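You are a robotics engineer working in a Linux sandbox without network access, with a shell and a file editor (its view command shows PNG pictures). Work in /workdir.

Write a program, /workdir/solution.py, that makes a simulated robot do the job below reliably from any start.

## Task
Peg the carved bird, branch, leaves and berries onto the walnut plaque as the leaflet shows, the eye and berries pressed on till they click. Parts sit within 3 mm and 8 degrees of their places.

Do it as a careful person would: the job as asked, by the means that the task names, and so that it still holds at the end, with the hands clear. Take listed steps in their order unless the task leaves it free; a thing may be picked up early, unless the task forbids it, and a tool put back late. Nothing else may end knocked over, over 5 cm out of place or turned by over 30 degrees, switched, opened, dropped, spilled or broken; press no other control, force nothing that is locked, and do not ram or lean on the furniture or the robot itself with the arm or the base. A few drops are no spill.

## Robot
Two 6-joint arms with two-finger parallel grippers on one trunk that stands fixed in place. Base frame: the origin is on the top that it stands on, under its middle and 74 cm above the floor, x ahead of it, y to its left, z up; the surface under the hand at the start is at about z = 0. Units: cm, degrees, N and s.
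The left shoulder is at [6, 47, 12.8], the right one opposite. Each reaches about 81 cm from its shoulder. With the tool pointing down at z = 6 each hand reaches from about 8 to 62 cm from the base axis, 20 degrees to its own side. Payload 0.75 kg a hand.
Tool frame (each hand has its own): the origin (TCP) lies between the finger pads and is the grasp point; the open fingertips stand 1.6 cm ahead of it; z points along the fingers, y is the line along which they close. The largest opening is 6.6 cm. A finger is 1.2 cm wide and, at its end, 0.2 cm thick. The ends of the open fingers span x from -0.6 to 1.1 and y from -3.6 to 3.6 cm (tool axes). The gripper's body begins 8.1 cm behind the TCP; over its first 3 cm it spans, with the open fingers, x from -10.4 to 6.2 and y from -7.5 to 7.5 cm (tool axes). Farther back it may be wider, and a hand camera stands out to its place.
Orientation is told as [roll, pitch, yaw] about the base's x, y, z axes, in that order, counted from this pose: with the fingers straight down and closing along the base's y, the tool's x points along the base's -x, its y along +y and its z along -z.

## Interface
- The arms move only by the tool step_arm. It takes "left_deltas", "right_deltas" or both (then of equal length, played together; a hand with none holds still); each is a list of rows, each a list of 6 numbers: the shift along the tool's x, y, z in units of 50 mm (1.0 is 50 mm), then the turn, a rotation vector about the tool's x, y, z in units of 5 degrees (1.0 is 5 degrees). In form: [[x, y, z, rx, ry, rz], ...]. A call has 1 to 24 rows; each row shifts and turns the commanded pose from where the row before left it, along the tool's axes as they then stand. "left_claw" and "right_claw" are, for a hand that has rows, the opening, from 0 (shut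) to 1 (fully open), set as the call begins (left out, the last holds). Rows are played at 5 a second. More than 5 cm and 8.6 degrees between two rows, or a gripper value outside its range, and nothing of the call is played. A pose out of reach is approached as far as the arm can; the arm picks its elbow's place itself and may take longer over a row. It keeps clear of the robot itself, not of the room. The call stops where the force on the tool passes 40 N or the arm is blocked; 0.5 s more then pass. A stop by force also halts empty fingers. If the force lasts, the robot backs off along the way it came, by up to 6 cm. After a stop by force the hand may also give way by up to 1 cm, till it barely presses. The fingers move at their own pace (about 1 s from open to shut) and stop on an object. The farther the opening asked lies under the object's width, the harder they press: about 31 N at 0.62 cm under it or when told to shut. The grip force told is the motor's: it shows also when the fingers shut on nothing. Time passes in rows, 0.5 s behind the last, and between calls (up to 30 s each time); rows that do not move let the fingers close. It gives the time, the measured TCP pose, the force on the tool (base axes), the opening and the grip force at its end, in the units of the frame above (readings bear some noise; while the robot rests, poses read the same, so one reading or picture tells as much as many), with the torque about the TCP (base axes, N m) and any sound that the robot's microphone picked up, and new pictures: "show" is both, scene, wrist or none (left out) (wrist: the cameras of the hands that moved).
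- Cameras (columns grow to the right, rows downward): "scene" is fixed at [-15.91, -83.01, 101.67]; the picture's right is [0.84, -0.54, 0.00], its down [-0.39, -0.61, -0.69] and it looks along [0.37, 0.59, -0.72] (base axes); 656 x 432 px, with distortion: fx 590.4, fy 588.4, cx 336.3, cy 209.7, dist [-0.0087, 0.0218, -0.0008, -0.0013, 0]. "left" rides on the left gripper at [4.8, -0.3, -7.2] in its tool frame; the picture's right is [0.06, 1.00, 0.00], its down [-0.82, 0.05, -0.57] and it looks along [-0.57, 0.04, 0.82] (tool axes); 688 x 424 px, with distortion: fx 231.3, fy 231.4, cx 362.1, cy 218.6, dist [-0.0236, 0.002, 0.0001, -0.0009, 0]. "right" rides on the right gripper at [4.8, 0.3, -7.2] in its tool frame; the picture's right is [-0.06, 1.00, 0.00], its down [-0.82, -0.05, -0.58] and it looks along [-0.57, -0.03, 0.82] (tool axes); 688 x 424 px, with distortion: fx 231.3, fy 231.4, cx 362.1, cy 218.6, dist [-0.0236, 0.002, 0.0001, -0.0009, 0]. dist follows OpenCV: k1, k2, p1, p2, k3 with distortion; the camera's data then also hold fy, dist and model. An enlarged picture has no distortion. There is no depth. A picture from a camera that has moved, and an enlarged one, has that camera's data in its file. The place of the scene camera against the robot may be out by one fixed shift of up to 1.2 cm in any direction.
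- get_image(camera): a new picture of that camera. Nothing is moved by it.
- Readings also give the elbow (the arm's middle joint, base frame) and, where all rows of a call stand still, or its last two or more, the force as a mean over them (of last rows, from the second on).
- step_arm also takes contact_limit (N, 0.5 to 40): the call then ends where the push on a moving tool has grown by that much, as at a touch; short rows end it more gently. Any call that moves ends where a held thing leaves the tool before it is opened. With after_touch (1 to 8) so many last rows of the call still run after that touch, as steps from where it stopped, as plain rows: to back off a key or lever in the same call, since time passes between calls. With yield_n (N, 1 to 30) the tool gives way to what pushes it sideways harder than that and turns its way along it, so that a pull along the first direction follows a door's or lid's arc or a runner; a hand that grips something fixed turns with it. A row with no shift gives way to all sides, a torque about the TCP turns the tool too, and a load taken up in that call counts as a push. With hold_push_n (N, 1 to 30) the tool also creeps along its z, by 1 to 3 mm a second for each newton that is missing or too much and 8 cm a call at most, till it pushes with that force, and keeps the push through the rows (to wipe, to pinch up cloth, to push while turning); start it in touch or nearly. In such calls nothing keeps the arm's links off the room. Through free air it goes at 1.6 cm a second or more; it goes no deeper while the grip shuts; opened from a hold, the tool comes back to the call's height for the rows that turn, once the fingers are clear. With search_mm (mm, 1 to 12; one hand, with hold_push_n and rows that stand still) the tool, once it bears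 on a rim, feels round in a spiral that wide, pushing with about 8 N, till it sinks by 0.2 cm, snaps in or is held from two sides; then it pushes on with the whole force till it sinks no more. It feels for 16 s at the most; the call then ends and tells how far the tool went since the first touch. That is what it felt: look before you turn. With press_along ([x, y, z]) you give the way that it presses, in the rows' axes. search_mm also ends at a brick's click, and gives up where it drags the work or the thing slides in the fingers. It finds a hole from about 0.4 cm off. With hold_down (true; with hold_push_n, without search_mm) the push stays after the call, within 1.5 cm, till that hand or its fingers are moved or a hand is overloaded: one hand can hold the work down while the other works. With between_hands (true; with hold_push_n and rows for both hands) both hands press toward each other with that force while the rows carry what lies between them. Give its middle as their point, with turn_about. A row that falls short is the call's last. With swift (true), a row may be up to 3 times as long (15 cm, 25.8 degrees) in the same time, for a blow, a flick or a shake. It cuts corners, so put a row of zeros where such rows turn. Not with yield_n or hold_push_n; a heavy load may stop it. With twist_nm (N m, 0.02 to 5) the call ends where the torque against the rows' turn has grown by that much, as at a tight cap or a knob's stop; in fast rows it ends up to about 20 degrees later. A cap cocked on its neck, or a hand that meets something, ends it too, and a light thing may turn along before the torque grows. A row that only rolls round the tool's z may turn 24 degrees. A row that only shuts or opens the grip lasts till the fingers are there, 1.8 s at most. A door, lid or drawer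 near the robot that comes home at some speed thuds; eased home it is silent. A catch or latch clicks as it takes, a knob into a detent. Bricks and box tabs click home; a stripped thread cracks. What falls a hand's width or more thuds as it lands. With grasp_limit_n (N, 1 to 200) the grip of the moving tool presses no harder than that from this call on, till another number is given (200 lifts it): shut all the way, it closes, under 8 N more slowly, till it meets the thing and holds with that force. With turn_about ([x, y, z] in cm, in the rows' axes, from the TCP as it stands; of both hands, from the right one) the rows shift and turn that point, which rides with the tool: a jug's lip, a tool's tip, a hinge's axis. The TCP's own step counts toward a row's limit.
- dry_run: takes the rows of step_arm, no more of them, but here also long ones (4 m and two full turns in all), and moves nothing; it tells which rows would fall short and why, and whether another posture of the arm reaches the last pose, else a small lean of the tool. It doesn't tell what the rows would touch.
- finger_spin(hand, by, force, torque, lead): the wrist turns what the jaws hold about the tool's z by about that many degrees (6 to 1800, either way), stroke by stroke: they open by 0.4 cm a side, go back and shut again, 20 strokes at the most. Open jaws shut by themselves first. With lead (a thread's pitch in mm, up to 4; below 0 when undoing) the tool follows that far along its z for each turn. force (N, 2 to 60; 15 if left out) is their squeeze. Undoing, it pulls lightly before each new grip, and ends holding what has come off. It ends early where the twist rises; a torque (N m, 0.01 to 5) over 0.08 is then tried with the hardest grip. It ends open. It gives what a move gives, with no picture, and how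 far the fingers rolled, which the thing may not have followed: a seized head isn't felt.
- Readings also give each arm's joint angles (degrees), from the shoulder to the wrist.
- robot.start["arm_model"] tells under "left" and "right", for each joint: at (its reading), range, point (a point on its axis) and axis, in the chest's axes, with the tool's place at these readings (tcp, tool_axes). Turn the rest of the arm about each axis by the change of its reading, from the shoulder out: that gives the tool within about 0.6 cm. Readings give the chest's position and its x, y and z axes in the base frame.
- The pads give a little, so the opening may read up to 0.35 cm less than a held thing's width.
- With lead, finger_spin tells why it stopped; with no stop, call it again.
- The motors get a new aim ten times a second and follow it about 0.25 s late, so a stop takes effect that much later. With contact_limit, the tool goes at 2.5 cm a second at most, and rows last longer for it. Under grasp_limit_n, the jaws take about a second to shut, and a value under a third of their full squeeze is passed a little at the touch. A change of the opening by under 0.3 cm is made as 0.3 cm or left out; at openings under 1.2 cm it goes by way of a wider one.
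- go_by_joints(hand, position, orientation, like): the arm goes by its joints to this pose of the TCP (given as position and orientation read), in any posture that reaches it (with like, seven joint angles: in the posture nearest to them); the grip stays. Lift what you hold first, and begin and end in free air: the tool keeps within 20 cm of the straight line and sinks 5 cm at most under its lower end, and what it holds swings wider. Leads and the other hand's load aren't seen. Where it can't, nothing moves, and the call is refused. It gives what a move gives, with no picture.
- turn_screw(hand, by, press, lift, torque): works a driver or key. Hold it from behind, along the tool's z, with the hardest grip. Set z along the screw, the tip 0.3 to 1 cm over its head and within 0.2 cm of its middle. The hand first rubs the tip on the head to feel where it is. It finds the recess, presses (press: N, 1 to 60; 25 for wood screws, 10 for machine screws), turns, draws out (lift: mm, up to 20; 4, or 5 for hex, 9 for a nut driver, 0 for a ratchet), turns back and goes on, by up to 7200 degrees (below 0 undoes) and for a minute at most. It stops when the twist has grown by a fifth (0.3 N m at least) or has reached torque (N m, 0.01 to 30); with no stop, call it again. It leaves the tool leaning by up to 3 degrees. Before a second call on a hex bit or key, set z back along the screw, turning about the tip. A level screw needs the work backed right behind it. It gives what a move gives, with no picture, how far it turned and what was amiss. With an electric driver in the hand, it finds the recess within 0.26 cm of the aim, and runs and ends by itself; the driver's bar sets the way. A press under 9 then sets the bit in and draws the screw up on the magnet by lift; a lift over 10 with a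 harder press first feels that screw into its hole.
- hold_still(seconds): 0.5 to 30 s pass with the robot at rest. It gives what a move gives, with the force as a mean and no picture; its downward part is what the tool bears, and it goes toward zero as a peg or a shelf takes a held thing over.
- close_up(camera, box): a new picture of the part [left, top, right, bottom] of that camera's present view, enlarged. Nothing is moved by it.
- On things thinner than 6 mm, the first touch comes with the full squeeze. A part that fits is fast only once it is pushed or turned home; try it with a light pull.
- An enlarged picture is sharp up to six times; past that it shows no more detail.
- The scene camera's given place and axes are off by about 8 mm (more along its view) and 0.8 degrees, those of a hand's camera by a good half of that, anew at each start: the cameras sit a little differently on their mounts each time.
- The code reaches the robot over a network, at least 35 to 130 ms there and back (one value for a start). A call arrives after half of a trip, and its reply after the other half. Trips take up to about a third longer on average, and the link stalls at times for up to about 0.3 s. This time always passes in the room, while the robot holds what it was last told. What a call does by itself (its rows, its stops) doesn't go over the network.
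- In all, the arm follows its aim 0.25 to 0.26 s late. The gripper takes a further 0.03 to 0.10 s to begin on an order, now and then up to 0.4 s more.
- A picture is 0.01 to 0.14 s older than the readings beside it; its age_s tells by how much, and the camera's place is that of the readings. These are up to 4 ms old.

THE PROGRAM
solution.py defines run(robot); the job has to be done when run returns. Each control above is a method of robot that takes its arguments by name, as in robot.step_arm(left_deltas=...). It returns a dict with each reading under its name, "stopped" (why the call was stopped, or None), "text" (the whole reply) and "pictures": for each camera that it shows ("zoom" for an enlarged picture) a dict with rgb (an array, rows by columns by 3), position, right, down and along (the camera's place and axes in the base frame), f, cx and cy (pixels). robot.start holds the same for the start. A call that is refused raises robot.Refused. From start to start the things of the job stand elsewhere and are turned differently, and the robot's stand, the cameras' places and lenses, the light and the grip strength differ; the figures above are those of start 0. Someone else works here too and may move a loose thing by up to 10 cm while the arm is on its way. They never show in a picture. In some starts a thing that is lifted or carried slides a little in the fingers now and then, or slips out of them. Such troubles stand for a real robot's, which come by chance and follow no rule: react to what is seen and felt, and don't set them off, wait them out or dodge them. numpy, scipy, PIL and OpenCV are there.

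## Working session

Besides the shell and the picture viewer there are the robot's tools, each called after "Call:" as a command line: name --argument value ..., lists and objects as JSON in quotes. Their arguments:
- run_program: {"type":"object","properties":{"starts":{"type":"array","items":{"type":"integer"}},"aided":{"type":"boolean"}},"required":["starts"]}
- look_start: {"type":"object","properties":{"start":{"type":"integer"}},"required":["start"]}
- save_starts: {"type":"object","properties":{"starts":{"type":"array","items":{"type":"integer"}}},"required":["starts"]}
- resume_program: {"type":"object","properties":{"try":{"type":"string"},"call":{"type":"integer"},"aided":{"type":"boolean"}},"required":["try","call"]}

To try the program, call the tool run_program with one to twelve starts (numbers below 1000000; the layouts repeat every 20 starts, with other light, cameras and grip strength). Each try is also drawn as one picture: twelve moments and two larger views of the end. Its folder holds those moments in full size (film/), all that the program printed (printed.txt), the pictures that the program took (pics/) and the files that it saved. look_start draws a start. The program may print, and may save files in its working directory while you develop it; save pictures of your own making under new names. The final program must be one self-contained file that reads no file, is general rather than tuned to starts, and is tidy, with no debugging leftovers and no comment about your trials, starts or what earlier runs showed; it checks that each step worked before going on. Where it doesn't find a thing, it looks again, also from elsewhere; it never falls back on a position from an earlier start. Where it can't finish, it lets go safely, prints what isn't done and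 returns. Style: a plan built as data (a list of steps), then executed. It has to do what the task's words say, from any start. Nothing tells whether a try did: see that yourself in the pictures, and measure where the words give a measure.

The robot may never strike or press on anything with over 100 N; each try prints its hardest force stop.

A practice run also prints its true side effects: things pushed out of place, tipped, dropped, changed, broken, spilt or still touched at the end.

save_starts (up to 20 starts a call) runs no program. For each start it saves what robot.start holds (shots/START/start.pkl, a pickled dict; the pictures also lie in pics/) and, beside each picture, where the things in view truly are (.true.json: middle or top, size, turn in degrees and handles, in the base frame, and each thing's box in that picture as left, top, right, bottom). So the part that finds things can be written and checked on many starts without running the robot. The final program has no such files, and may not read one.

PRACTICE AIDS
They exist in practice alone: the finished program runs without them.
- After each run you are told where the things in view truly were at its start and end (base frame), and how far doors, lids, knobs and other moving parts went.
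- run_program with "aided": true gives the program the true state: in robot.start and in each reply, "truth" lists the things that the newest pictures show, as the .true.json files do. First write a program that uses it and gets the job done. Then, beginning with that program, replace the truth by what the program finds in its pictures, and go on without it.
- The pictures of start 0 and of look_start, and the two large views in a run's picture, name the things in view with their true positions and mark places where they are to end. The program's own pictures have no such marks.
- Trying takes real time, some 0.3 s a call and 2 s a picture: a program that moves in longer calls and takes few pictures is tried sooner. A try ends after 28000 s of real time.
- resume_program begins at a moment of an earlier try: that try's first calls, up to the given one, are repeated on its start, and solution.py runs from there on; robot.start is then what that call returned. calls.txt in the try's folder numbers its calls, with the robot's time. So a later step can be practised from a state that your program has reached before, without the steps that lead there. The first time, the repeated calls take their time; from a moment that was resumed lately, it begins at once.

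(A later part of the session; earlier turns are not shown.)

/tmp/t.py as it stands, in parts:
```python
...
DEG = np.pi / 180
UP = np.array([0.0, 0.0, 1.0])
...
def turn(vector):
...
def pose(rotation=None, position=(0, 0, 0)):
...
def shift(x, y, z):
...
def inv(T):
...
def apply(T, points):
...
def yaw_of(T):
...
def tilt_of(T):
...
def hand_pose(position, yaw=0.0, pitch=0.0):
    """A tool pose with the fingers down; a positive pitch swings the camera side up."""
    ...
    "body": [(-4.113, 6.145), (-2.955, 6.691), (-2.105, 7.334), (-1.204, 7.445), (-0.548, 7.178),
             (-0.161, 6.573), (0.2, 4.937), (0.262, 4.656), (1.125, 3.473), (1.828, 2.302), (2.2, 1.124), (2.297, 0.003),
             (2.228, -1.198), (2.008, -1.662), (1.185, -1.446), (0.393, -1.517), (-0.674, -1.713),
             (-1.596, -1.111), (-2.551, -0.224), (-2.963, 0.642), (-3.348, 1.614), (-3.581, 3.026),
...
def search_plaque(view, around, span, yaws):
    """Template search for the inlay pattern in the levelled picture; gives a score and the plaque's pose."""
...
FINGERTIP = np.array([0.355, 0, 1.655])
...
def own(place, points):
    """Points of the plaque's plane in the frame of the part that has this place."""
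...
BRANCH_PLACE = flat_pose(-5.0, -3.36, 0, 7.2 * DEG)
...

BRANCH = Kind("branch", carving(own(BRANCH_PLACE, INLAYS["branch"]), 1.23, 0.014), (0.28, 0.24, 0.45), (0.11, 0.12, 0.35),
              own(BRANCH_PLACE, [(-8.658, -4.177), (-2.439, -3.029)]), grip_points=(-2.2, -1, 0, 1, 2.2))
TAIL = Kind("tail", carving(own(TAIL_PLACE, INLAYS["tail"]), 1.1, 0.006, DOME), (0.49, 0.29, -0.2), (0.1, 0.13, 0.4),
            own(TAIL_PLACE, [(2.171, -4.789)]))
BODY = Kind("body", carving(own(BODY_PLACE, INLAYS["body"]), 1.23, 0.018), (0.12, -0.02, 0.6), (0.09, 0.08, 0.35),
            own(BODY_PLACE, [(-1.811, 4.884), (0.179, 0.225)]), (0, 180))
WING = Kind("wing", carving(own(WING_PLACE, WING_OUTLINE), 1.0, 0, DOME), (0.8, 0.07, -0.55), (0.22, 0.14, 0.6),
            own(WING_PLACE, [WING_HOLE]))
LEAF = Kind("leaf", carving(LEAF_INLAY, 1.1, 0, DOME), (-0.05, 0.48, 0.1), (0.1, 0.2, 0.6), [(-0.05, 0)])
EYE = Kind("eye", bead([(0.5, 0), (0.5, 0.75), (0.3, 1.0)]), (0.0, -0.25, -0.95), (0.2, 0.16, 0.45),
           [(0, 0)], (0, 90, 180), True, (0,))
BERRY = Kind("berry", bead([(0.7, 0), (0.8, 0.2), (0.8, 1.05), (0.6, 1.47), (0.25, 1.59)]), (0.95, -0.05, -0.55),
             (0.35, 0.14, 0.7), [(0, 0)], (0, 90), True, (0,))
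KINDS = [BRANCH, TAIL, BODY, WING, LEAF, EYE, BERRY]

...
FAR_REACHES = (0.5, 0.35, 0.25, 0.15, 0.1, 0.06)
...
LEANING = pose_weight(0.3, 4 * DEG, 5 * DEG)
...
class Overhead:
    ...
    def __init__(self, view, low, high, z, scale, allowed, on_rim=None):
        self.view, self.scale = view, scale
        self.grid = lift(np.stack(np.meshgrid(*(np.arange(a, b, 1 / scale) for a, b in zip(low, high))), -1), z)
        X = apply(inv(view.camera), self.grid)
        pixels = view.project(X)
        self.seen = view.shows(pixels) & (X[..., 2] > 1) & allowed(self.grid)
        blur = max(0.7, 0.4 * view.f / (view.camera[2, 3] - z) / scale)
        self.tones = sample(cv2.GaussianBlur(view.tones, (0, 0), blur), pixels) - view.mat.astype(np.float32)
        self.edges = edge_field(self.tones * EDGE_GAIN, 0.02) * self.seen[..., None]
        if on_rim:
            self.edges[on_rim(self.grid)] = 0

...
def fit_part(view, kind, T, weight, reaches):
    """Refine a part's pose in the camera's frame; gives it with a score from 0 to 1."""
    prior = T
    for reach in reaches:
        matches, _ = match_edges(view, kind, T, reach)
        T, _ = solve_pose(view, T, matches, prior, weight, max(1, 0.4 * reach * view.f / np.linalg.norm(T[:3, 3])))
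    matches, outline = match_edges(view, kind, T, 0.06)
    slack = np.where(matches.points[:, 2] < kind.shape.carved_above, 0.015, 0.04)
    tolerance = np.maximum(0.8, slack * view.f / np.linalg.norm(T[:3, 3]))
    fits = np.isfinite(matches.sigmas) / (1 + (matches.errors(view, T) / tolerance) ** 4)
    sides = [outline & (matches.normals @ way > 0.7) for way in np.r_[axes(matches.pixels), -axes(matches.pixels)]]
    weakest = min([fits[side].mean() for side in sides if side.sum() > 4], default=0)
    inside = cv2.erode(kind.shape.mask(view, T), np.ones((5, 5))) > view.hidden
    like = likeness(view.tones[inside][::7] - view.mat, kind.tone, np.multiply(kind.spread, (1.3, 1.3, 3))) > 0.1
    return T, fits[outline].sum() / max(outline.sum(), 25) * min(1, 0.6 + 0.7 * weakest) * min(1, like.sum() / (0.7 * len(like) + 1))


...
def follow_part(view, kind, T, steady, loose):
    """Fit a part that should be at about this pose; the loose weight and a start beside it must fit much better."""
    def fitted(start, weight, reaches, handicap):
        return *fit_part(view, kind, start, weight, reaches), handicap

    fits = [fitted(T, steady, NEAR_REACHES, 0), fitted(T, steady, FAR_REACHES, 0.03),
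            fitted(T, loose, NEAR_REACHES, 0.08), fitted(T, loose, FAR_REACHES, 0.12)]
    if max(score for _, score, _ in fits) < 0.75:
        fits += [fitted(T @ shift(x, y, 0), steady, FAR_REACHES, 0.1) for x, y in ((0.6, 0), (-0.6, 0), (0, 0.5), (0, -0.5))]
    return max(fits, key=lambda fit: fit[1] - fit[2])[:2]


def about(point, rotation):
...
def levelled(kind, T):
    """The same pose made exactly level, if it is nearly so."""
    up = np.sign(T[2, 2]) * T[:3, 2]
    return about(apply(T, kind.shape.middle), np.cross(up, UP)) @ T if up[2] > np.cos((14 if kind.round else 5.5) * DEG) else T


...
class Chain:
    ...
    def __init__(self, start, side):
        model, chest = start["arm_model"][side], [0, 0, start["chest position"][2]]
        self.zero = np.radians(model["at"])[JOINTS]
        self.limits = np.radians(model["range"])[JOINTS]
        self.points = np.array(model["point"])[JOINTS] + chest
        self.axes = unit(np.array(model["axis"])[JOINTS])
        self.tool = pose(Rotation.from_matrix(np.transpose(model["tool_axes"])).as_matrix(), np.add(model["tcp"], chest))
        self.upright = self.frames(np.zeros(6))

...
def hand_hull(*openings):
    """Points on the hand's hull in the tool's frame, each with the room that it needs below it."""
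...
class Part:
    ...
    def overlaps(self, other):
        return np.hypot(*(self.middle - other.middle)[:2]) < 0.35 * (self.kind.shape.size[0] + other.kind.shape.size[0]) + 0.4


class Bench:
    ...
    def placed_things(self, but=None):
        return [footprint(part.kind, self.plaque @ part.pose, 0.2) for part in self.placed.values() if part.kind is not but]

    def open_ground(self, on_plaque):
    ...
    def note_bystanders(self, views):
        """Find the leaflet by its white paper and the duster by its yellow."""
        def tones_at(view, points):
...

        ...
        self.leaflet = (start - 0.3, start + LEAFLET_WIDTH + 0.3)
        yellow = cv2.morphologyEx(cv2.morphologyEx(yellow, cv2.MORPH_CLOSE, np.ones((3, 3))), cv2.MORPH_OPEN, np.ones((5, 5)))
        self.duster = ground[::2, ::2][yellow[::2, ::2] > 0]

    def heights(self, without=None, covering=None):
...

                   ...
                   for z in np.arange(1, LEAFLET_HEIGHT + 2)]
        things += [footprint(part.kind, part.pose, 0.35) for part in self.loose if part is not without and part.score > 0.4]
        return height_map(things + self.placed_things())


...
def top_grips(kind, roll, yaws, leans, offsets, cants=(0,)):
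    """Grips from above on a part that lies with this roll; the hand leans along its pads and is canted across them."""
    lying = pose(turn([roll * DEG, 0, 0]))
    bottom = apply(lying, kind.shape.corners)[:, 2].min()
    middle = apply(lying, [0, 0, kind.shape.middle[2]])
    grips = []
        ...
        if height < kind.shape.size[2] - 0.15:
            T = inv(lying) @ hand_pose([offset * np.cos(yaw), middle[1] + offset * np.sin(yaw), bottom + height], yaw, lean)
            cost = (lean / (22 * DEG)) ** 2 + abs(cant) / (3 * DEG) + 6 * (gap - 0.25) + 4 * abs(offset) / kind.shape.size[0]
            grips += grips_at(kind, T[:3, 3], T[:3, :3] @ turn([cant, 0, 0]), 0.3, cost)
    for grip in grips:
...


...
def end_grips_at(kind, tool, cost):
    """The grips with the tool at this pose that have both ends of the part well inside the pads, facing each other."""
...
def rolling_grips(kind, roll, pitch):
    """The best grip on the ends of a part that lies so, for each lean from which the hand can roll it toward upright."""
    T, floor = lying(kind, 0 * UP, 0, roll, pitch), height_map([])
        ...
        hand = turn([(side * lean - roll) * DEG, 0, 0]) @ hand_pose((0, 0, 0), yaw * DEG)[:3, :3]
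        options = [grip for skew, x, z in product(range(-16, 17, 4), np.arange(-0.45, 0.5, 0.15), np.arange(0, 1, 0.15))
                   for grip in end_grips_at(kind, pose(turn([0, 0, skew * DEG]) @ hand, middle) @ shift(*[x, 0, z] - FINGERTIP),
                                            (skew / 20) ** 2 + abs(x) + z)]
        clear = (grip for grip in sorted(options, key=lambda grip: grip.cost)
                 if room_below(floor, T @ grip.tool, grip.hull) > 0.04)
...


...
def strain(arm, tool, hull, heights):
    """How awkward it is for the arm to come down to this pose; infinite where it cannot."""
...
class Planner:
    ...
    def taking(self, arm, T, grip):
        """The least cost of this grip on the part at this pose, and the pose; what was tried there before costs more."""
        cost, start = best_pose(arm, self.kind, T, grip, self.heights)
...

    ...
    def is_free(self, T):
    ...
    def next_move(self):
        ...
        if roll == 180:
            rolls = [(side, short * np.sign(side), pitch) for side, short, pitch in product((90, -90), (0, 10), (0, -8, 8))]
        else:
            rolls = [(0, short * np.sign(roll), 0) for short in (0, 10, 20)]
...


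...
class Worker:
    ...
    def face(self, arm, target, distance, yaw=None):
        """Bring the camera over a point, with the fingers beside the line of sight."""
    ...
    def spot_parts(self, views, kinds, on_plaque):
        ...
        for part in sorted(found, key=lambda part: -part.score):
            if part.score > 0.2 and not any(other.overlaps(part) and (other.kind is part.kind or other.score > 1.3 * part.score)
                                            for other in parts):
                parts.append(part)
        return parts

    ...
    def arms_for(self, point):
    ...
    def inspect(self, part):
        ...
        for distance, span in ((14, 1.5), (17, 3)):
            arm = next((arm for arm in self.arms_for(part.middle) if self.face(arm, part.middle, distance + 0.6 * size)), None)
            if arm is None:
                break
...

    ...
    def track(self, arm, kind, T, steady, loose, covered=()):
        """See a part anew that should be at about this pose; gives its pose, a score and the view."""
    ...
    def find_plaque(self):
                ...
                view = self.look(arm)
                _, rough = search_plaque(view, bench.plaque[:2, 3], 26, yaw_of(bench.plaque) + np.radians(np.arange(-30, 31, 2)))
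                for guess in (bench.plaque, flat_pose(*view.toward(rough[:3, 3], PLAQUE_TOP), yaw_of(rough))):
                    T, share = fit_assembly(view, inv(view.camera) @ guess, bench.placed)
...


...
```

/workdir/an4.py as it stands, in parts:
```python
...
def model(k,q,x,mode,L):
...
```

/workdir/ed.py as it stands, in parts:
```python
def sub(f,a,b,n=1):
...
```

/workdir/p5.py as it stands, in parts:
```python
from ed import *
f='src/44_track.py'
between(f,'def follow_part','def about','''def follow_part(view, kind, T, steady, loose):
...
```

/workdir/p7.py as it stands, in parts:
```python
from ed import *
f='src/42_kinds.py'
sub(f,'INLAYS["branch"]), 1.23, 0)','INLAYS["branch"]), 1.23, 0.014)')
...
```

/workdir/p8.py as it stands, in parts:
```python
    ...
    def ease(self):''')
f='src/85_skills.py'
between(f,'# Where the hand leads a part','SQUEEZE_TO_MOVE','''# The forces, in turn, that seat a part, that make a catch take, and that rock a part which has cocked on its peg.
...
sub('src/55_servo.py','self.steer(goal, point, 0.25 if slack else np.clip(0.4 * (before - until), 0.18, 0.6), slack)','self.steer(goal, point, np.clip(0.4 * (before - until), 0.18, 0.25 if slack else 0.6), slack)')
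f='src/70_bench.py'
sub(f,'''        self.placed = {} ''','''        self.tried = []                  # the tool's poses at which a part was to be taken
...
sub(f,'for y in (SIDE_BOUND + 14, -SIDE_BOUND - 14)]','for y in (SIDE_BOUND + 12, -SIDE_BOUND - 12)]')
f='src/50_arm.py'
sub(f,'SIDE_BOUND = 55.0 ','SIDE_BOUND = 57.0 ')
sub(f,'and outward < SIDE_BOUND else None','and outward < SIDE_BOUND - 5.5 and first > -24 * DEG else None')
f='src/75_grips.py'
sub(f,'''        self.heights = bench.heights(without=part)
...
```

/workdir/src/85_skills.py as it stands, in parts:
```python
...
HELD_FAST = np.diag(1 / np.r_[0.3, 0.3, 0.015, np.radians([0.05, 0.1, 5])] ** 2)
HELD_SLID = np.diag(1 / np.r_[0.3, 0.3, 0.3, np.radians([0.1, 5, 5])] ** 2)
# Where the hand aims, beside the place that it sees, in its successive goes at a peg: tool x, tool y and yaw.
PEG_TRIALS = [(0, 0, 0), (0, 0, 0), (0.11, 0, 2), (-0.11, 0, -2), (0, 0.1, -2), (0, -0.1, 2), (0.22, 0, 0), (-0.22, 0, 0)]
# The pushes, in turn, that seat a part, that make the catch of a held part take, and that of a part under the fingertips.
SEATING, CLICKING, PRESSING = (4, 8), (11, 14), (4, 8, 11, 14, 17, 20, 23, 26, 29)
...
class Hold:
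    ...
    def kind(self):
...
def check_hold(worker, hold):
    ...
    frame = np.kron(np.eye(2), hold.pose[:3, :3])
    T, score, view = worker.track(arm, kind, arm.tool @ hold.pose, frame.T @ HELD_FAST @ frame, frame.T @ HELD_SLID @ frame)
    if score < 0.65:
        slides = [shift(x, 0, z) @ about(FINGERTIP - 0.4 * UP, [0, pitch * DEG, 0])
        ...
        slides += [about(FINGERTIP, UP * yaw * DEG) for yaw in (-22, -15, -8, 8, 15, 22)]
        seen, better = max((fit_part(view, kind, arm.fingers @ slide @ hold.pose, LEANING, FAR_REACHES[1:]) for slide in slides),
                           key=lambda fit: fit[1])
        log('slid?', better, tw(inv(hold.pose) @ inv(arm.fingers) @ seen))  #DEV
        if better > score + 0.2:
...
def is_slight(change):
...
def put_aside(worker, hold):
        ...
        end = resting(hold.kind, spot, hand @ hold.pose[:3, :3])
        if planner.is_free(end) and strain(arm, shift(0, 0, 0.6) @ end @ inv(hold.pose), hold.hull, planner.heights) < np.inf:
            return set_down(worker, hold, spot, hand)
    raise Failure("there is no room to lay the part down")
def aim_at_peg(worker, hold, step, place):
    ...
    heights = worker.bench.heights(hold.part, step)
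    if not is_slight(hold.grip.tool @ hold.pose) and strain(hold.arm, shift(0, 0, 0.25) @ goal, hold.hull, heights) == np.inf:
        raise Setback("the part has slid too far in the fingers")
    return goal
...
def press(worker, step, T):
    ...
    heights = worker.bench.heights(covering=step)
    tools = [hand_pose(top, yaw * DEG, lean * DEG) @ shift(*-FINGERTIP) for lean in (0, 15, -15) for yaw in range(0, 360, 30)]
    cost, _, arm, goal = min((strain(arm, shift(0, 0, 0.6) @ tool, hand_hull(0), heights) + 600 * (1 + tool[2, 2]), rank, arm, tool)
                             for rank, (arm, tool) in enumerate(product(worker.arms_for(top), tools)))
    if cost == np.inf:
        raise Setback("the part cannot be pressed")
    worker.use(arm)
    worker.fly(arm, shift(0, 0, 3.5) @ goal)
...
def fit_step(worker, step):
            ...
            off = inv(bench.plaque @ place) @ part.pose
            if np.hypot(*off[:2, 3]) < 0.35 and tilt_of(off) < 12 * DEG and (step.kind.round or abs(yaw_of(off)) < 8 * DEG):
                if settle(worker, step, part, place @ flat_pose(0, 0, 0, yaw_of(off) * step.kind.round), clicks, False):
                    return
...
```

```bash
cd /workdir && python - <<'EOF'
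from ed import *
sub('src/20_plaque_data.py','''(1.828, 2.302), (2.2, 1.124), (2.297, 0.003),
             (2.228, -1.198)''','''(1.828, 2.302), (2.2, 1.124),
             (2.297, 0.003), (2.228, -1.198)''')
f='src/42_kinds.py'
sub(f,'''1.23, 0.014), (0.28, 0.24, 0.45), (0.11, 0.12, 0.35),
              own(BRANCH_PLACE, [(-8.658, -4.177), (-2.439, -3.029)]), grip_points=(-2.2, -1, 0, 1, 2.2))''',
'''1.23, 0.014), (0.28, 0.24, 0.45),
              (0.11, 0.12, 0.35), own(BRANCH_PLACE, [(-8.658, -4.177), (-2.439, -3.029)]),
              grip_points=(-2.2, -1, 0, 1, 2.2))''')
sub(f,'KINDS = [BRANCH, TAIL, BODY, WING, LEAF, EYE, BERRY]','KINDS = [BRANCH, TAIL, BODY, WING, LEAF, EYE, BERRY]  #DEV')
f='src/44_track.py'
sub(f,'''    return T, fits[outline].sum() / max(outline.sum(), 25) * min(1, 0.6 + 0.7 * weakest) * min(1, like.sum() / (0.7 * len(like) + 1))''',
'''    found, coloured = fits[outline].sum() / max(outline.sum(), 25), like.sum() / (0.7 * len(like) + 1)
    return T, found * min(1, 0.6 + 0.7 * weakest) * min(1, coloured)''')
sub(f,'''steady, FAR_REACHES, 0.1) for x, y in''','''steady, FAR_REACHES, 0.1)
                 for x, y in''')
sub(f,'''    return about(apply(T, kind.shape.middle), np.cross(up, UP)) @ T if up[2] > np.cos((14 if kind.round else 5.5) * DEG) else T''',
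'''    nearly = up[2] > np.cos((14 if kind.round else 5.5) * DEG)
    return about(apply(T, kind.shape.middle), np.cross(up, UP)) @ T if nearly else T''')
sub(f,'        self.view, self.scale = view, scale\n','        self.scale = scale\n')
sub('src/50_arm.py','''        self.tool = pose(Rotation.from_matrix(np.transpose(model["tool_axes"])).as_matrix(), np.add(model["tcp"], chest))''',
'''        rotation = Rotation.from_matrix(np.transpose(model["tool_axes"])).as_matrix()
        self.tool = pose(rotation, np.add(model["tcp"], chest))''')
f='src/70_bench.py'
sub(f,'''        return np.hypot(*(self.middle - other.middle)[:2]) < 0.35 * (self.kind.shape.size[0] + other.kind.shape.size[0]) + 0.4''',
'''        lengths = self.kind.shape.size[0] + other.kind.shape.size[0]
        return np.hypot(*(self.middle - other.middle)[:2]) < 0.35 * lengths + 0.4''')
sub(f,'''self.plaque @ part.pose, 0.2) for part in self.placed''','''self.plaque @ part.pose, 0.2)
                for part in self.placed''')
sub(f,'''        yellow = cv2.morphologyEx(cv2.morphologyEx(yellow, cv2.MORPH_CLOSE, np.ones((3, 3))), cv2.MORPH_OPEN, np.ones((5, 5)))''',
'''        yellow = cv2.morphologyEx(yellow, cv2.MORPH_CLOSE, np.ones((3, 3)))
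        yellow = cv2.morphologyEx(yellow, cv2.MORPH_OPEN, np.ones((5, 5)))''')
sub(f,'''part.pose, 0.35) for part in self.loose if''','''part.pose, 0.35)
                   for part in self.loose if''')
f='src/75_grips.py'
sub(f,'''            T = inv(lying) @ hand_pose([offset * np.cos(yaw), middle[1] + offset * np.sin(yaw), bottom + height], yaw, lean)
            cost = (lean / (22 * DEG)) ** 2 + abs(cant) / (3 * DEG) + 6 * (gap - 0.25) + 4 * abs(offset) / kind.shape.size[0]
''','''            point = [offset * np.cos(yaw), middle[1] + offset * np.sin(yaw), bottom + height]
            T = inv(rolled) @ hand_pose(point, yaw, lean)
            cost = (lean / (22 * DEG)) ** 2 + abs(cant) / (3 * DEG)
            cost += 6 * (gap - 0.25) + 4 * abs(offset) / kind.shape.size[0]
''')
sub(f,'''    lying = pose(turn([roll * DEG, 0, 0]))
    bottom = apply(lying, kind.shape.corners)[:, 2].min()
    middle = apply(lying, ''','''    rolled = pose(turn([roll * DEG, 0, 0]))
    bottom = apply(rolled, kind.shape.corners)[:, 2].min()
    middle = apply(rolled, ''')
sub(f,'''"""The best grip on the ends of a part that lies so, for each lean from which the hand can roll it toward upright."""''',
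'''"""The best grips on the ends of a part that lies so, for each lean from which the hand can roll it upright."""''')
sub(f,'''        options = [grip for skew, x, z in product(range(-16, 17, 4), np.arange(-0.45, 0.5, 0.15), np.arange(0, 1, 0.15))
                   for grip in end_grips_at(kind, pose(turn([0, 0, skew * DEG]) @ hand, middle) @ shift(*[x, 0, z] - FINGERTIP),
                                            (skew / 20) ** 2 + abs(x) + z)]
''','''        options = []
        for skew, x, z in product(range(-16, 17, 4), np.arange(-0.45, 0.5, 0.15), np.arange(0, 1, 0.15)):
            tool = pose(turn([0, 0, skew * DEG]) @ hand, middle) @ shift(*[x, 0, z] - FINGERTIP)
            options += end_grips_at(kind, tool, (skew / 20) ** 2 + abs(x) + z)
''')
sub(f,'''"""The least cost of this grip on the part at this pose, and the pose; what was tried there before costs more."""''',
'''"""The least cost of this grip on the part at this pose, and the pose; what was tried before costs more."""''')
sub(f,'''pitch) for side, short, pitch in product((90''','''pitch)
                     for side, short, pitch in product((90''')
f='src/80_worker.py'
sub(f,'''            if part.score > 0.2 and not any(other.overlaps(part) and (other.kind is part.kind or other.score > 1.3 * part.score)
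                                            for other in parts):
''','''            rivals = [other for other in parts if other.kind is part.kind or other.score > 1.3 * part.score]
            if part.score > 0.2 and not any(other.overlaps(part) for other in rivals):
''')
sub(f,'''            arm = next((arm for arm in self.arms_for(part.middle) if self.face(arm, part.middle, distance + 0.6 * size)), None)
''','''            facing = (arm for arm in self.arms_for(part.middle) if self.face(arm, part.middle, distance + 0.6 * size))
            arm = next(facing, None)
''')
sub(f,'''                _, rough = search_plaque(view, bench.plaque[:2, 3], 26, yaw_of(bench.plaque) + np.radians(np.arange(-30, 31, 2)))
''','''                yaws = yaw_of(bench.plaque) + np.radians(np.arange(-30, 31, 2))
                _, rough = search_plaque(view, bench.plaque[:2, 3], 26, yaws)
''')
f='src/85_skills.py'
sub(f,'''(0, -0.1, 2), (0.22, 0, 0)''','''(0, -0.1, 2),
              (0.22, 0, 0)''')
sub(f,'''# The pushes, in turn, that seat a part, that make the catch of a held part take, and that of a part under the fingertips.''',
'''# The pushes, in turn, that seat a part, that click home a held one, and that click home one under the fingertips.''')
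sub(f,'''    T, score, view = worker.track(arm, kind, arm.tool @ hold.pose, frame.T @ HELD_FAST @ frame, frame.T @ HELD_SLID @ frame)
''','''    weights = [frame.T @ weight @ frame for weight in (HELD_FAST, HELD_SLID)]
    T, score, view = worker.track(arm, kind, arm.tool @ hold.pose, *weights)
''')
sub(f,'''        seen, better = max((fit_part(view, kind, arm.fingers @ slide @ hold.pose, LEANING, FAR_REACHES[1:]) for slide in slides),
                           key=lambda fit: fit[1])
''','''        fits = [fit_part(view, kind, arm.fingers @ slide @ hold.pose, LEANING, FAR_REACHES[1:]) for slide in slides]
        seen, better = max(fits, key=lambda fit: fit[1])
''')
sub(f,'''        if planner.is_free(end) and strain(arm, shift(0, 0, 0.6) @ end @ inv(hold.pose), hold.hull, planner.heights) < np.inf:
''','''        tool = shift(0, 0, 0.6) @ end @ inv(hold.pose)
        if planner.is_free(end) and strain(arm, tool, hold.hull, planner.heights) < np.inf:
''')
sub(f,'''    if not is_slight(hold.grip.tool @ hold.pose) and strain(hold.arm, shift(0, 0, 0.25) @ goal, hold.hull, heights) == np.inf:
''','''    slid = not is_slight(hold.grip.tool @ hold.pose)
    if slid and strain(hold.arm, shift(0, 0, 0.25) @ goal, hold.hull, heights) == np.inf:
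''')
sub(f,'''    tools = [hand_pose(top, yaw * DEG, lean * DEG) @ shift(*-FINGERTIP) for lean in (0, 15, -15) for yaw in range(0, 360, 30)]
    cost, _, arm, goal = min((strain(arm, shift(0, 0, 0.6) @ tool, hand_hull(0), heights) + 600 * (1 + tool[2, 2]), rank, arm, tool)
                             for rank, (arm, tool) in enumerate(product(worker.arms_for(top), tools)))
''','''    tools = [hand_pose(top, yaw * DEG, lean * DEG) @ shift(*-FINGERTIP)
             for lean, yaw in product((0, 15, -15), range(0, 360, 30))]
    options = [(strain(arm, shift(0, 0, 0.6) @ tool, hand_hull(0), heights) + 600 * (1 + tool[2, 2]), arm, tool)
               for arm, tool in product(worker.arms_for(top), tools)]
    cost, arm, goal = min(options, key=lambda option: option[0])
''')
sub(f,'''            if np.hypot(*off[:2, 3]) < 0.35 and tilt_of(off) < 12 * DEG and (step.kind.round or abs(yaw_of(off)) < 8 * DEG):
''','''            aligned = tilt_of(off) < 12 * DEG and (step.kind.round or abs(yaw_of(off)) < 8 * DEG)
            if aligned and np.hypot(*off[:2, 3]) < 0.35:
''')
EOF
python tidy.py /tmp/t.py && python t2.py 0 14 && ./build.sh devtools.py e11.py
```

```text
undefined set()
unused set()
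unused attrs set()
2036 lines
branch 360 2292 0
tail 216 3076 44
body 216 2036 0
wing 216 3372 44
leaf 216 3620 44
eye 20 96 44
berry 36 324 44
0 3s tail l5.9 l5.3 l0.2
14 4s leaf 2 r1.9 r0.8; leaf 4 r2.6 r2.3 r0.0; berry 3 r0.8 r0.0
```

Call:
run_program --starts '[30,31,35,38,20,22,25,27]'

```text
start 30: the program ran to its end; ended at 812 s after 812 calls; force stops 0; side effects: none; picture: runs/035_start30/film.png
truly, at the start (base frame, cm): carved branch middle [47.8, 1.9, 2.0], turned 75.0 degrees; carved bird body middle [30.2, 21.3, 2.4], turned -84.0 degrees; carved tail middle [20.5, 26.2, 2.0], turned -156.0 degrees; carved wing middle [46.1, 29.8, 1.9], turned 2.0 degrees; carved leaf middle [30.2, -21.0, 2.0], turned 139.0 degrees; carved leaf middle [20.5, -17.0, 2.0], turned 123.0 degrees; carved leaf middle [18.5, -10.3, 0.8], turned 130.0 degrees; carved leaf middle [18.7, -24.0, 0.8], turned -66.0 degrees; carved leaf middle [41.9, -19.5, 2.0], turned -30.0 degrees; eye bead middle [48.5, -7.2, 1.7], turned 41.0 degrees; wooden berry middle [46.8, -19.0, 2.0], turned -94.0 degrees; wooden berry middle [49.3, -30.7, 2.0], turned 169.0 degrees; wooden berry middle [37.6, -33.4, 2.0], turned -136.0 degrees; walnut plaque middle [32.7, 0.0, 2.6], turned -90.0 degrees; bird plaque project board middle [36.2, 0.0, 1.0], turned -90.0 degrees; leaflet middle [64.1, -2.2, 13.3], turned -91.0 degrees
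truly, at the end (base frame, cm): carved branch middle [28.8, 5.4, 3.8], turned -90.0 degrees; carved bird body middle [35.5, 0.9, 4.2], turned -90.0 degrees; carved tail middle [28.3, -2.4, 3.8], turned -90.0 degrees; carved wing middle [34.0, -0.4, 5.3], turned -95.0 degrees; carved leaf middle [32.7, 8.0, 3.8], turned 70.0 degrees; carved leaf middle [27.7, -9.4, 3.8], turned -125.0 degrees; carved leaf middle [38.1, -6.3, 3.8], turned -40.0 degrees; carved leaf middle [33.7, -9.5, 3.8], turned -80.0 degrees; carved leaf middle [37.6, 8.4, 3.8], turned 40.0 degrees; eye bead middle [38.9, 1.7, 5.1], turned 57.0 degrees; wooden berry middle [25.9, 4.9, 3.8], turned 146.0 degrees; wooden berry middle [33.9, -4.8, 3.8], turned 168.0 degrees; wooden berry middle [30.5, -5.5, 3.8], turned -140.0 degrees; duster middle [28.5, -44.2, 1.9], its own corners [[37.2, -44.5, 0.1], [25.9, -50.6, 0.1], [28.7, -39.4, 0.1], [34.9, -42.9, 3.6]], 17% lying open; walnut plaque middle [32.7, -0.1, 2.6], turned -90.0 degrees; bird plaque project board middle [36.3, 0.0, 1.0], turned -90.0 degrees
All parts are on the plaque.

start 31: the program ran to its end; ended at 888 s after 825 calls; force stops 0; side effects: none; picture: runs/035_start31/film.png
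truly, at the start (base frame, cm): carved branch middle [47.6, 18.6, 2.0], turned 78.0 degrees; carved bird body middle [15.6, 8.2, 1.2], turned 99.0 degrees; carved tail middle [23.7, 29.3, 2.0], turned -46.0 degrees; carved wing middle [47.6, 29.9, 1.9], turned -54.0 degrees; carved leaf middle [18.3, -7.8, 0.8], turned -84.0 degrees; carved leaf middle [30.3, -30.1, 2.0], turned -11.0 degrees; carved leaf middle [16.6, -31.2, 0.8], turned -154.0 degrees; carved leaf middle [18.5, -19.8, 0.8], turned -67.0 degrees; carved leaf middle [32.5, -19.2, 2.0], turned -85.0 degrees; eye bead middle [50.6, 1.3, 1.7], turned -67.0 degrees; wooden berry middle [49.6, -18.9, 2.0], turned 177.0 degrees; wooden berry middle [39.8, -24.6, 2.0], turned -37.0 degrees; walnut plaque middle [32.7, 0.0, 2.6], turned -90.0 degrees; bird plaque project board middle [36.2, 0.0, 1.0], turned -90.0 degrees; leaflet middle [63.6, 1.7, 13.3], turned -90.0 degrees; duster middle [28.5, -44.2, 1.9], its own corners [[37.2, -44.5, 0.1], [25.9, -50.6, 0.1], [28.7, -39.4, 0.1], [35.0, -42.8, 3.6]], 17% lying open
truly, at the end (base frame, cm): carved branch middle [28.8, 5.6, 3.8], turned -90.0 degrees; carved bird body middle [35.5, 1.0, 4.2], turned -90.0 degrees; carved tail middle [28.3, -2.3, 3.8], turned -89.0 degrees; carved wing middle [34.1, -0.2, 5.3], turned -95.0 degrees; carved leaf middle [33.7, -9.3, 3.8], turned -80.0 degrees; carved leaf middle [37.7, 8.5, 3.8], turned 40.0 degrees; carved leaf middle [38.1, -6.1, 3.8], turned -41.0 degrees; carved leaf middle [27.7, -9.1, 3.8], turned -124.0 degrees; carved leaf middle [32.7, 8.1, 3.8], turned 70.0 degrees; eye bead middle [38.9, 1.9, 5.1], turned -22.0 degrees; wooden berry middle [33.9, -4.6, 3.8], turned 31.0 degrees; wooden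 berry middle [30.5, -5.3, 3.8], turned 79.0 degrees; wooden berry middle [25.8, 5.1, 3.8], turned -113.0 degrees; duster middle [28.5, -44.2, 1.9], its own corners [[37.2, -44.5, 0.1], [25.9, -50.6, 0.1], [28.7, -39.4, 0.1], [35.0, -42.8, 3.6]], 17% lying open; yellow plug middle [11.5, -65.3, 0.7], turned -90.0 degrees; walnut plaque middle [32.7, 0.1, 2.6], turned -90.0 degrees
All parts are on the plaque.

start 35: the program ran to its end; ended at 831 s after 753 calls; force stops 1, the hardest at 40 N; side effects: none; picture: runs/035_start35/film.png
truly, at the start (base frame, cm): carved branch middle [47.4, 1.1, 2.0], turned -98.0 degrees; carved bird body middle [30.2, 21.3, 2.4], turned -84.0 degrees; carved tail middle [26.4, 37.0, 1.6], turned -169.0 degrees; carved wing middle [43.1, 26.6, 1.9], turned 101.0 degrees; carved leaf middle [31.7, -28.8, 2.0], turned 69.0 degrees; carved leaf middle [22.8, -31.3, 2.0], turned -10.0 degrees; carved leaf middle [16.4, -26.8, 0.8], turned 129.0 degrees; carved leaf middle [16.6, -33.4, 0.8], turned 112.0 degrees; carved leaf middle [46.7, -22.0, 2.0], turned 11.0 degrees; eye bead middle [44.8, 16.8, 1.7], turned 155.0 degrees; wooden berry middle [47.3, -9.7, 2.0], turned -50.0 degrees; wooden berry middle [50.7, -30.0, 2.0], turned -10.0 degrees; wooden berry middle [40.8, -33.7, 2.0], turned 167.0 degrees; walnut plaque middle [32.7, 0.0, 2.6], turned -90.0 degrees; bird plaque project board middle [36.2, 0.0, 1.0], turned -90.0 degrees; duster middle [28.5, -44.2, 1.9], its own corners [[37.2, -44.5, 0.1], [25.9, -50.6, 0.1], [28.7, -39.4, 0.1], [35.0, -42.8, 3.6]], 17% lying open
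truly, at the end (base frame, cm): carved branch middle [28.8, 5.5, 4.0], turned -90.0 degrees; carved bird body middle [35.5, 0.9, 4.5], turned -90.0 degrees; carved tail middle [28.2, -2.4, 4.2], turned -90.0 degrees; carved wing middle [34.0, -0.3, 5.7], turned -90.0 degrees; carved leaf middle [32.6, 8.0, 3.9], turned 70.0 degrees; carved leaf middle [27.6, -9.2, 4.4], turned -125.0 degrees; carved leaf middle [33.6, -9.5, 4.4], turned -80.0 degrees; carved leaf middle [38.0, -6.3, 4.3], turned -40.0 degrees; carved leaf middle [37.7, 8.3, 3.9], turned 40.0 degrees; eye bead middle [38.9, 1.7, 5.4], turned 52.0 degrees; wooden berry middle [25.8, 5.0, 4.1], turned -16.0 degrees; wooden berry middle [30.4, -5.5, 4.4], turned -2.0 degrees; wooden berry middle [33.8, -4.8, 4.4], turned 178.0 degrees; duster middle [28.5, -44.2, 1.9], its own corners [[37.2, -44.5, 0.1], [25.9, -50.6, 0.1], [28.7, -39.4, 0.1], [35.0, -42.8, 3.6]], 17% lying open; walnut plaque middle [32.6, -0.1, 3.0], turned -90.0 degrees; bird plaque project board middle [36.2, 0.0, 1.0], turned -90.0 degrees
All parts are on the plaque.

start 38: the program ran to its end; ended at 966 s after 928 calls; force stops 1, the hardest at 40 N; side effects: none; picture: runs/035_start38/film.png
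truly, at the start (base frame, cm): carved branch middle [47.4, 2.5, 2.0], turned -75.0 degrees; carved bird body middle [24.6, 18.7, 2.4], turned -85.0 degrees; carved tail middle [24.8, 37.5, 1.5], turned 105.0 degrees; carved wing middle [41.5, 25.7, 1.9], turned -125.0 degrees; carved leaf middle [18.2, -5.9, 0.8], turned -86.0 degrees; carved leaf middle [30.2, -16.8, 2.0], turned 52.0 degrees; carved leaf middle [15.9, -15.2, 0.8], turned -97.0 degrees; carved leaf middle [31.2, -29.5, 2.0], turned -70.0 degrees; carved leaf middle [50.1, -15.2, 2.0], turned 67.0 degrees; eye bead middle [50.0, 16.7, 1.7], turned 13.0 degrees; wooden berry middle [45.4, -10.5, 2.0], turned -50.0 degrees; wooden berry middle [51.0, -28.0, 2.0], turned 134.0 degrees; wooden berry middle [48.5, -22.4, 2.0], turned 60.0 degrees; walnut plaque middle [32.7, 0.0, 2.6], turned -90.0 degrees; bird plaque project board middle [36.2, 0.0, 1.0], turned -90.0 degrees; leaflet middle [63.8, 1.6, 13.3], turned -90.0 degrees
truly, at the end (base frame, cm): carved branch middle [28.8, 5.6, 3.8], turned -90.0 degrees; carved bird body middle [35.5, 1.0, 4.2], turned -90.0 degrees; carved tail middle [28.2, -2.2, 3.8], turned -90.0 degrees; carved wing middle [34.1, -0.2, 5.3], turned -95.0 degrees; carved leaf middle [33.7, -9.3, 3.8], turned -80.0 degrees; carved leaf middle [32.6, 8.1, 3.8], turned 70.0 degrees; carved leaf middle [27.6, -9.1, 3.8], turned -125.0 degrees; carved leaf middle [37.6, 8.5, 3.8], turned 40.0 degrees; carved leaf middle [38.1, -6.2, 3.8], turned -40.0 degrees; eye bead middle [39.0, 1.8, 5.1], turned -163.0 degrees; wooden berry middle [33.9, -4.6, 3.8], turned -50.0 degrees; wooden berry middle [30.5, -5.3, 3.8], turned 138.0 degrees; wooden berry middle [25.8,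 5.1, 3.8], turned -157.0 degrees; duster middle [28.5, -44.2, 1.9], its own corners [[37.2, -44.5, 0.1], [25.9, -50.6, 0.1], [28.7, -39.4, 0.1], [35.0, -42.8, 3.6]], 17% lying open; yellow plug middle [11.5, -65.3, 0.7], turned -90.0 degrees; walnut plaque middle [32.6, 0.1, 2.6], turned -90.0 degrees
All parts are on the plaque.

start 20: the program ran to its end; ended at 902 s after 850 calls; force stops 0; side effects: none; picture: runs/035_start20/film.png
truly, at the start (base frame, cm): carved branch middle [47.2, 1.7, 2.0], turned 81.0 degrees; carved bird body middle [23.5, 23.5, 2.4], turned 16.0 degrees; carved tail middle [31.7, 39.2, 0.8], turned -74.0 degrees; carved wing middle [44.0, 24.9, 1.9], turned 171.0 degrees; carved leaf middle [21.1, -18.8, 2.0], turned 28.0 degrees; carved leaf middle [30.7, -22.8, 2.0], turned 92.0 degrees; carved leaf middle [17.6, -32.5, 0.8], turned -14.0 degrees; carved leaf middle [31.2, -29.5, 2.0], turned -70.0 degrees; carved leaf middle [49.3, -13.1, 2.0], turned 137.0 degrees; eye bead middle [38.9, 16.5, 1.7], turned -70.0 degrees; wooden berry middle [47.7, -7.8, 2.0], turned 60.0 degrees; wooden berry middle [36.4, -23.1, 2.0], turned -151.0 degrees; wooden berry middle [48.1, -32.6, 2.0], turned 175.0 degrees; walnut plaque middle [32.7, 0.0, 2.6], turned -90.0 degrees; bird plaque project board middle [36.2, 0.0, 1.0], turned -90.0 degrees; leaflet middle [63.5, 0.0, 13.3], turned -90.0 degrees
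truly, at the end (base frame, cm): carved branch middle [29.0, 5.4, 3.8], turned -90.0 degrees; carved bird body middle [35.6, 0.8, 4.2], turned -90.0 degrees; carved tail middle [28.4, -2.4, 3.8], turned -90.0 degrees; carved wing middle [34.2, -0.4, 5.3], turned -90.0 degrees; carved leaf middle [27.8, -9.3, 3.8], turned -125.0 degrees; carved leaf middle [32.8, 8.0, 3.8], turned 70.0 degrees; carved leaf middle [33.8, -9.5, 3.8], turned -80.0 degrees; carved leaf middle [37.8, 8.4, 3.8], turned 40.0 degrees; carved leaf middle [38.2, -6.3, 3.8], turned -39.0 degrees; eye bead middle [39.1, 1.7, 5.1], turned -161.0 degrees; wooden berry middle [34.0, -4.8, 3.8], turned 113.0 degrees; wooden berry middle [26.0, 4.9, 3.8], turned 58.0 degrees; wooden berry middle [30.6, -5.5, 3.8], turned 174.0 degrees; duster middle [28.5, -44.2, 1.9], its own corners [[37.2, -44.5, 0.1], [25.9, -50.6, 0.1], [28.7, -39.4, 0.1], [35.0, -42.8, 3.6]], 17% lying open; walnut plaque middle [32.8, -0.1, 2.6], turned -90.0 degrees; bird plaque project board middle [36.2, 0.0, 1.0], turned -90.0 degrees
All parts are on the plaque.

start 22: the program ran to its end; ended at 1047 s after 948 calls; force stops 0; side effects: none; picture: runs/035_start22/film.png
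truly, at the start (base frame, cm): carved branch middle [49.3, 17.9, 2.0], turned 76.0 degrees; carved bird body middle [14.8, 5.6, 1.2], turned 94.0 degrees; carved tail middle [25.9, 29.4, 2.0], turned -44.0 degrees; carved wing middle [51.1, 28.4, 1.9], turned 67.0 degrees; carved leaf middle [15.8, -16.6, 0.8], turned 129.0 degrees; carved leaf middle [25.1, -23.0, 2.0], turned 105.0 degrees; carved leaf middle [16.5, -6.0, 0.8], turned -72.0 degrees; carved leaf middle [26.7, -30.3, 2.0], turned -85.0 degrees; carved leaf middle [49.1, -6.8, 2.0], turned 8.0 degrees; eye bead middle [39.6, 15.7, 1.7], turned -105.0 degrees; wooden berry middle [50.7, -17.2, 2.0], turned -101.0 degrees; wooden berry middle [41.6, -29.5, 2.0], turned -164.0 degrees; wooden berry middle [48.0, -31.2, 2.0], turned -54.0 degrees; walnut plaque middle [32.7, 0.0, 2.6], turned -90.0 degrees; bird plaque project board middle [36.2, 0.0, 1.0], turned -90.0 degrees; leaflet middle [63.5, 0.0, 13.3], turned -90.0 degrees
truly, at the end (base frame, cm): carved branch middle [28.9, 5.5, 3.8], turned -89.0 degrees; carved bird body middle [35.6, 1.0, 4.2], turned -90.0 degrees; carved tail middle [28.4, -2.4, 3.8], turned -89.0 degrees; carved wing middle [34.1, -0.2, 5.3], turned -91.0 degrees; carved leaf middle [27.9, -9.2, 3.8], turned -124.0 degrees; carved leaf middle [37.7, 8.5, 3.8], turned 41.0 degrees; carved leaf middle [33.9, -9.4, 3.8], turned -80.0 degrees; carved leaf middle [32.7, 8.1, 3.8], turned 70.0 degrees; carved leaf middle [38.3, -6.1, 3.8], turned -39.0 degrees; eye bead middle [39.0, 1.8, 5.1], turned 177.0 degrees; wooden berry middle [30.6, -5.4, 3.8], turned 110.0 degrees; wooden berry middle [25.9, 5.0, 3.8], turned 123.0 degrees; wooden berry middle [34.0, -4.6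, 3.8], turned -35.0 degrees; duster middle [28.5, -44.2, 1.9], its own corners [[37.2, -44.5, 0.1], [25.9, -50.6, 0.1], [28.7, -39.4, 0.1], [34.9, -42.9, 3.6]], 17% lying open; walnut plaque middle [32.7, 0.1, 2.6], turned -89.0 degrees; bird plaque project board middle [36.2, 0.0, 1.0], turned -90.0 degrees
All parts are on the plaque.

start 25: the program ran to its end; ended at 965 s after 834 calls; force stops 0; side effects: none; picture: runs/035_start25/film.png
truly, at the start (base frame, cm): carved branch middle [49.1, -0.3, 2.0], turned 88.0 degrees; carved bird body middle [18.7, 19.3, 1.9], turned -9.0 degrees; carved tail middle [28.1, 27.1, 2.0], turned 126.0 degrees; carved wing middle [41.4, 32.1, 1.9], turned -92.0 degrees; carved leaf middle [25.0, -29.0, 2.0], turned -71.0 degrees; carved leaf middle [31.0, -17.4, 2.0], turned -56.0 degrees; carved leaf middle [18.6, -6.7, 0.8], turned -96.0 degrees; carved leaf middle [16.6, -30.6, 0.8], turned -64.0 degrees; carved leaf middle [37.8, -15.7, 2.0], turned 175.0 degrees; eye bead middle [43.3, 15.8, 1.7], turned 81.0 degrees; wooden berry middle [50.2, -16.8, 2.0], turned -52.0 degrees; wooden berry middle [36.5, -27.1, 2.0], turned 16.0 degrees; wooden berry middle [33.1, -32.9, 2.0], turned -79.0 degrees; walnut plaque middle [32.7, 0.0, 2.6], turned -90.0 degrees; bird plaque project board middle [36.2, 0.0, 1.0], turned -90.0 degrees; leaflet middle [63.5, 0.0, 13.3], turned -90.0 degrees
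truly, at the end (base frame, cm): carved branch middle [28.8, 5.4, 3.8], turned -90.0 degrees; carved bird body middle [35.5, 0.8, 4.2], turned -91.0 degrees; carved tail middle [28.2, -2.4, 3.8], turned -90.0 degrees; carved wing middle [34.1, -0.4, 5.3], turned -91.0 degrees; carved leaf middle [37.6, 8.4, 3.8], turned 40.0 degrees; carved leaf middle [32.7, 7.9, 3.8], turned 70.0 degrees; carved leaf middle [27.6, -9.3, 3.8], turned -125.0 degrees; carved leaf middle [33.7, -9.6, 3.8], turned -80.0 degrees; carved leaf middle [38.1, -6.3, 3.8], turned -41.0 degrees; eye bead middle [39.0, 1.6, 5.1], turned 7.0 degrees; wooden berry middle [25.8, 4.9, 3.8], turned 69.0 degrees; wooden berry middle [33.9, -4.8, 3.8], turned 92.0 degrees; wooden berry middle [30.5, -5.5, 3.8], turned -94.0 degrees; duster middle [28.5, -44.2, 1.9], its own corners [[37.2, -44.5, 0.1], [25.9, -50.6, 0.1], [28.7, -39.4, 0.1], [35.0, -42.8, 3.6]], 17% lying open; walnut plaque middle [32.7, -0.1, 2.6], turned -90.0 degrees; bird plaque project board middle [36.2, 0.0, 1.0], turned -90.0 degrees
All parts are on the plaque.

start 27: the program ran to its end; ended at 877 s after 869 calls; force stops 0; side effects: none; picture: runs/035_start27/film.png
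truly, at the start (base frame, cm): carved branch middle [48.1, 3.6, 2.0], turned -120.0 degrees; carved bird body middle [15.7, 3.5, 1.7], turned -149.0 degrees; carved tail middle [25.8, 33.6, 2.0], turned 4.0 degrees; carved wing middle [37.6, 25.7, 1.9], turned 8.0 degrees; carved leaf middle [15.0, -28.8, 0.8], turned 132.0 degrees; carved leaf middle [23.0, -29.7, 2.0], turned -121.0 degrees; carved leaf middle [28.8, -22.1, 2.0], turned -27.0 degrees; carved leaf middle [20.9, -17.1, 2.0], turned 132.0 degrees; carved leaf middle [37.7, -20.5, 2.0], turned -85.0 degrees; eye bead middle [50.7, 17.3, 1.7], turned -13.0 degrees; wooden berry middle [48.1, -15.7, 2.0], turned 151.0 degrees; wooden berry middle [56.6, -27.2, 0.8], turned -68.0 degrees; wooden berry middle [50.3, -34.9, 2.0], turned -172.0 degrees; walnut plaque middle [32.7, 0.0, 2.6], turned -90.0 degrees; bird plaque project board middle [36.2, 0.0, 1.0], turned -90.0 degrees; duster middle [28.5, -44.2, 1.9], its own corners [[37.2, -44.5, 0.1], [25.9, -50.6, 0.1], [28.7, -39.4, 0.1], [34.9, -42.8, 3.7]], 17% lying open
truly, at the end (base frame, cm): carved branch middle [29.0, 5.6, 3.8], turned -90.0 degrees; carved bird body middle [35.6, 0.9, 4.2], turned -90.0 degrees; carved tail middle [28.3, -2.2, 3.8], turned -90.0 degrees; carved wing middle [34.2, -0.3, 5.3], turned -90.0 degrees; carved leaf middle [33.7, -9.4, 3.8], turned -81.0 degrees; carved leaf middle [37.9, 8.4, 3.8], turned 40.0 degrees; carved leaf middle [32.9, 8.1, 3.8], turned 70.0 degrees; carved leaf middle [27.7, -9.1, 3.8], turned -125.0 degrees; carved leaf middle [38.2, -6.2, 3.8], turned -41.0 degrees; eye bead middle [39.1, 1.7, 5.1], turned -118.0 degrees; wooden berry middle [26.0, 5.1, 3.8], turned 13.0 degrees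; wooden berry middle [33.9, -4.7, 3.8], turned 122.0 degrees; wooden berry middle [30.5, -5.3, 3.8], turned -175.0 degrees; duster middle [28.5, -44.2, 1.9], its own corners [[37.2, -44.5, 0.1], [25.9, -50.6, 0.1], [28.7, -39.4, 0.1], [34.9, -42.8, 3.7]], 17% lying open; yellow plug middle [11.5, -65.3, 0.7], turned -90.0 degrees; walnut plaque middle [32.8, 0.1, 2.6], turned -90.0 degrees
All parts are on the plaque.
```

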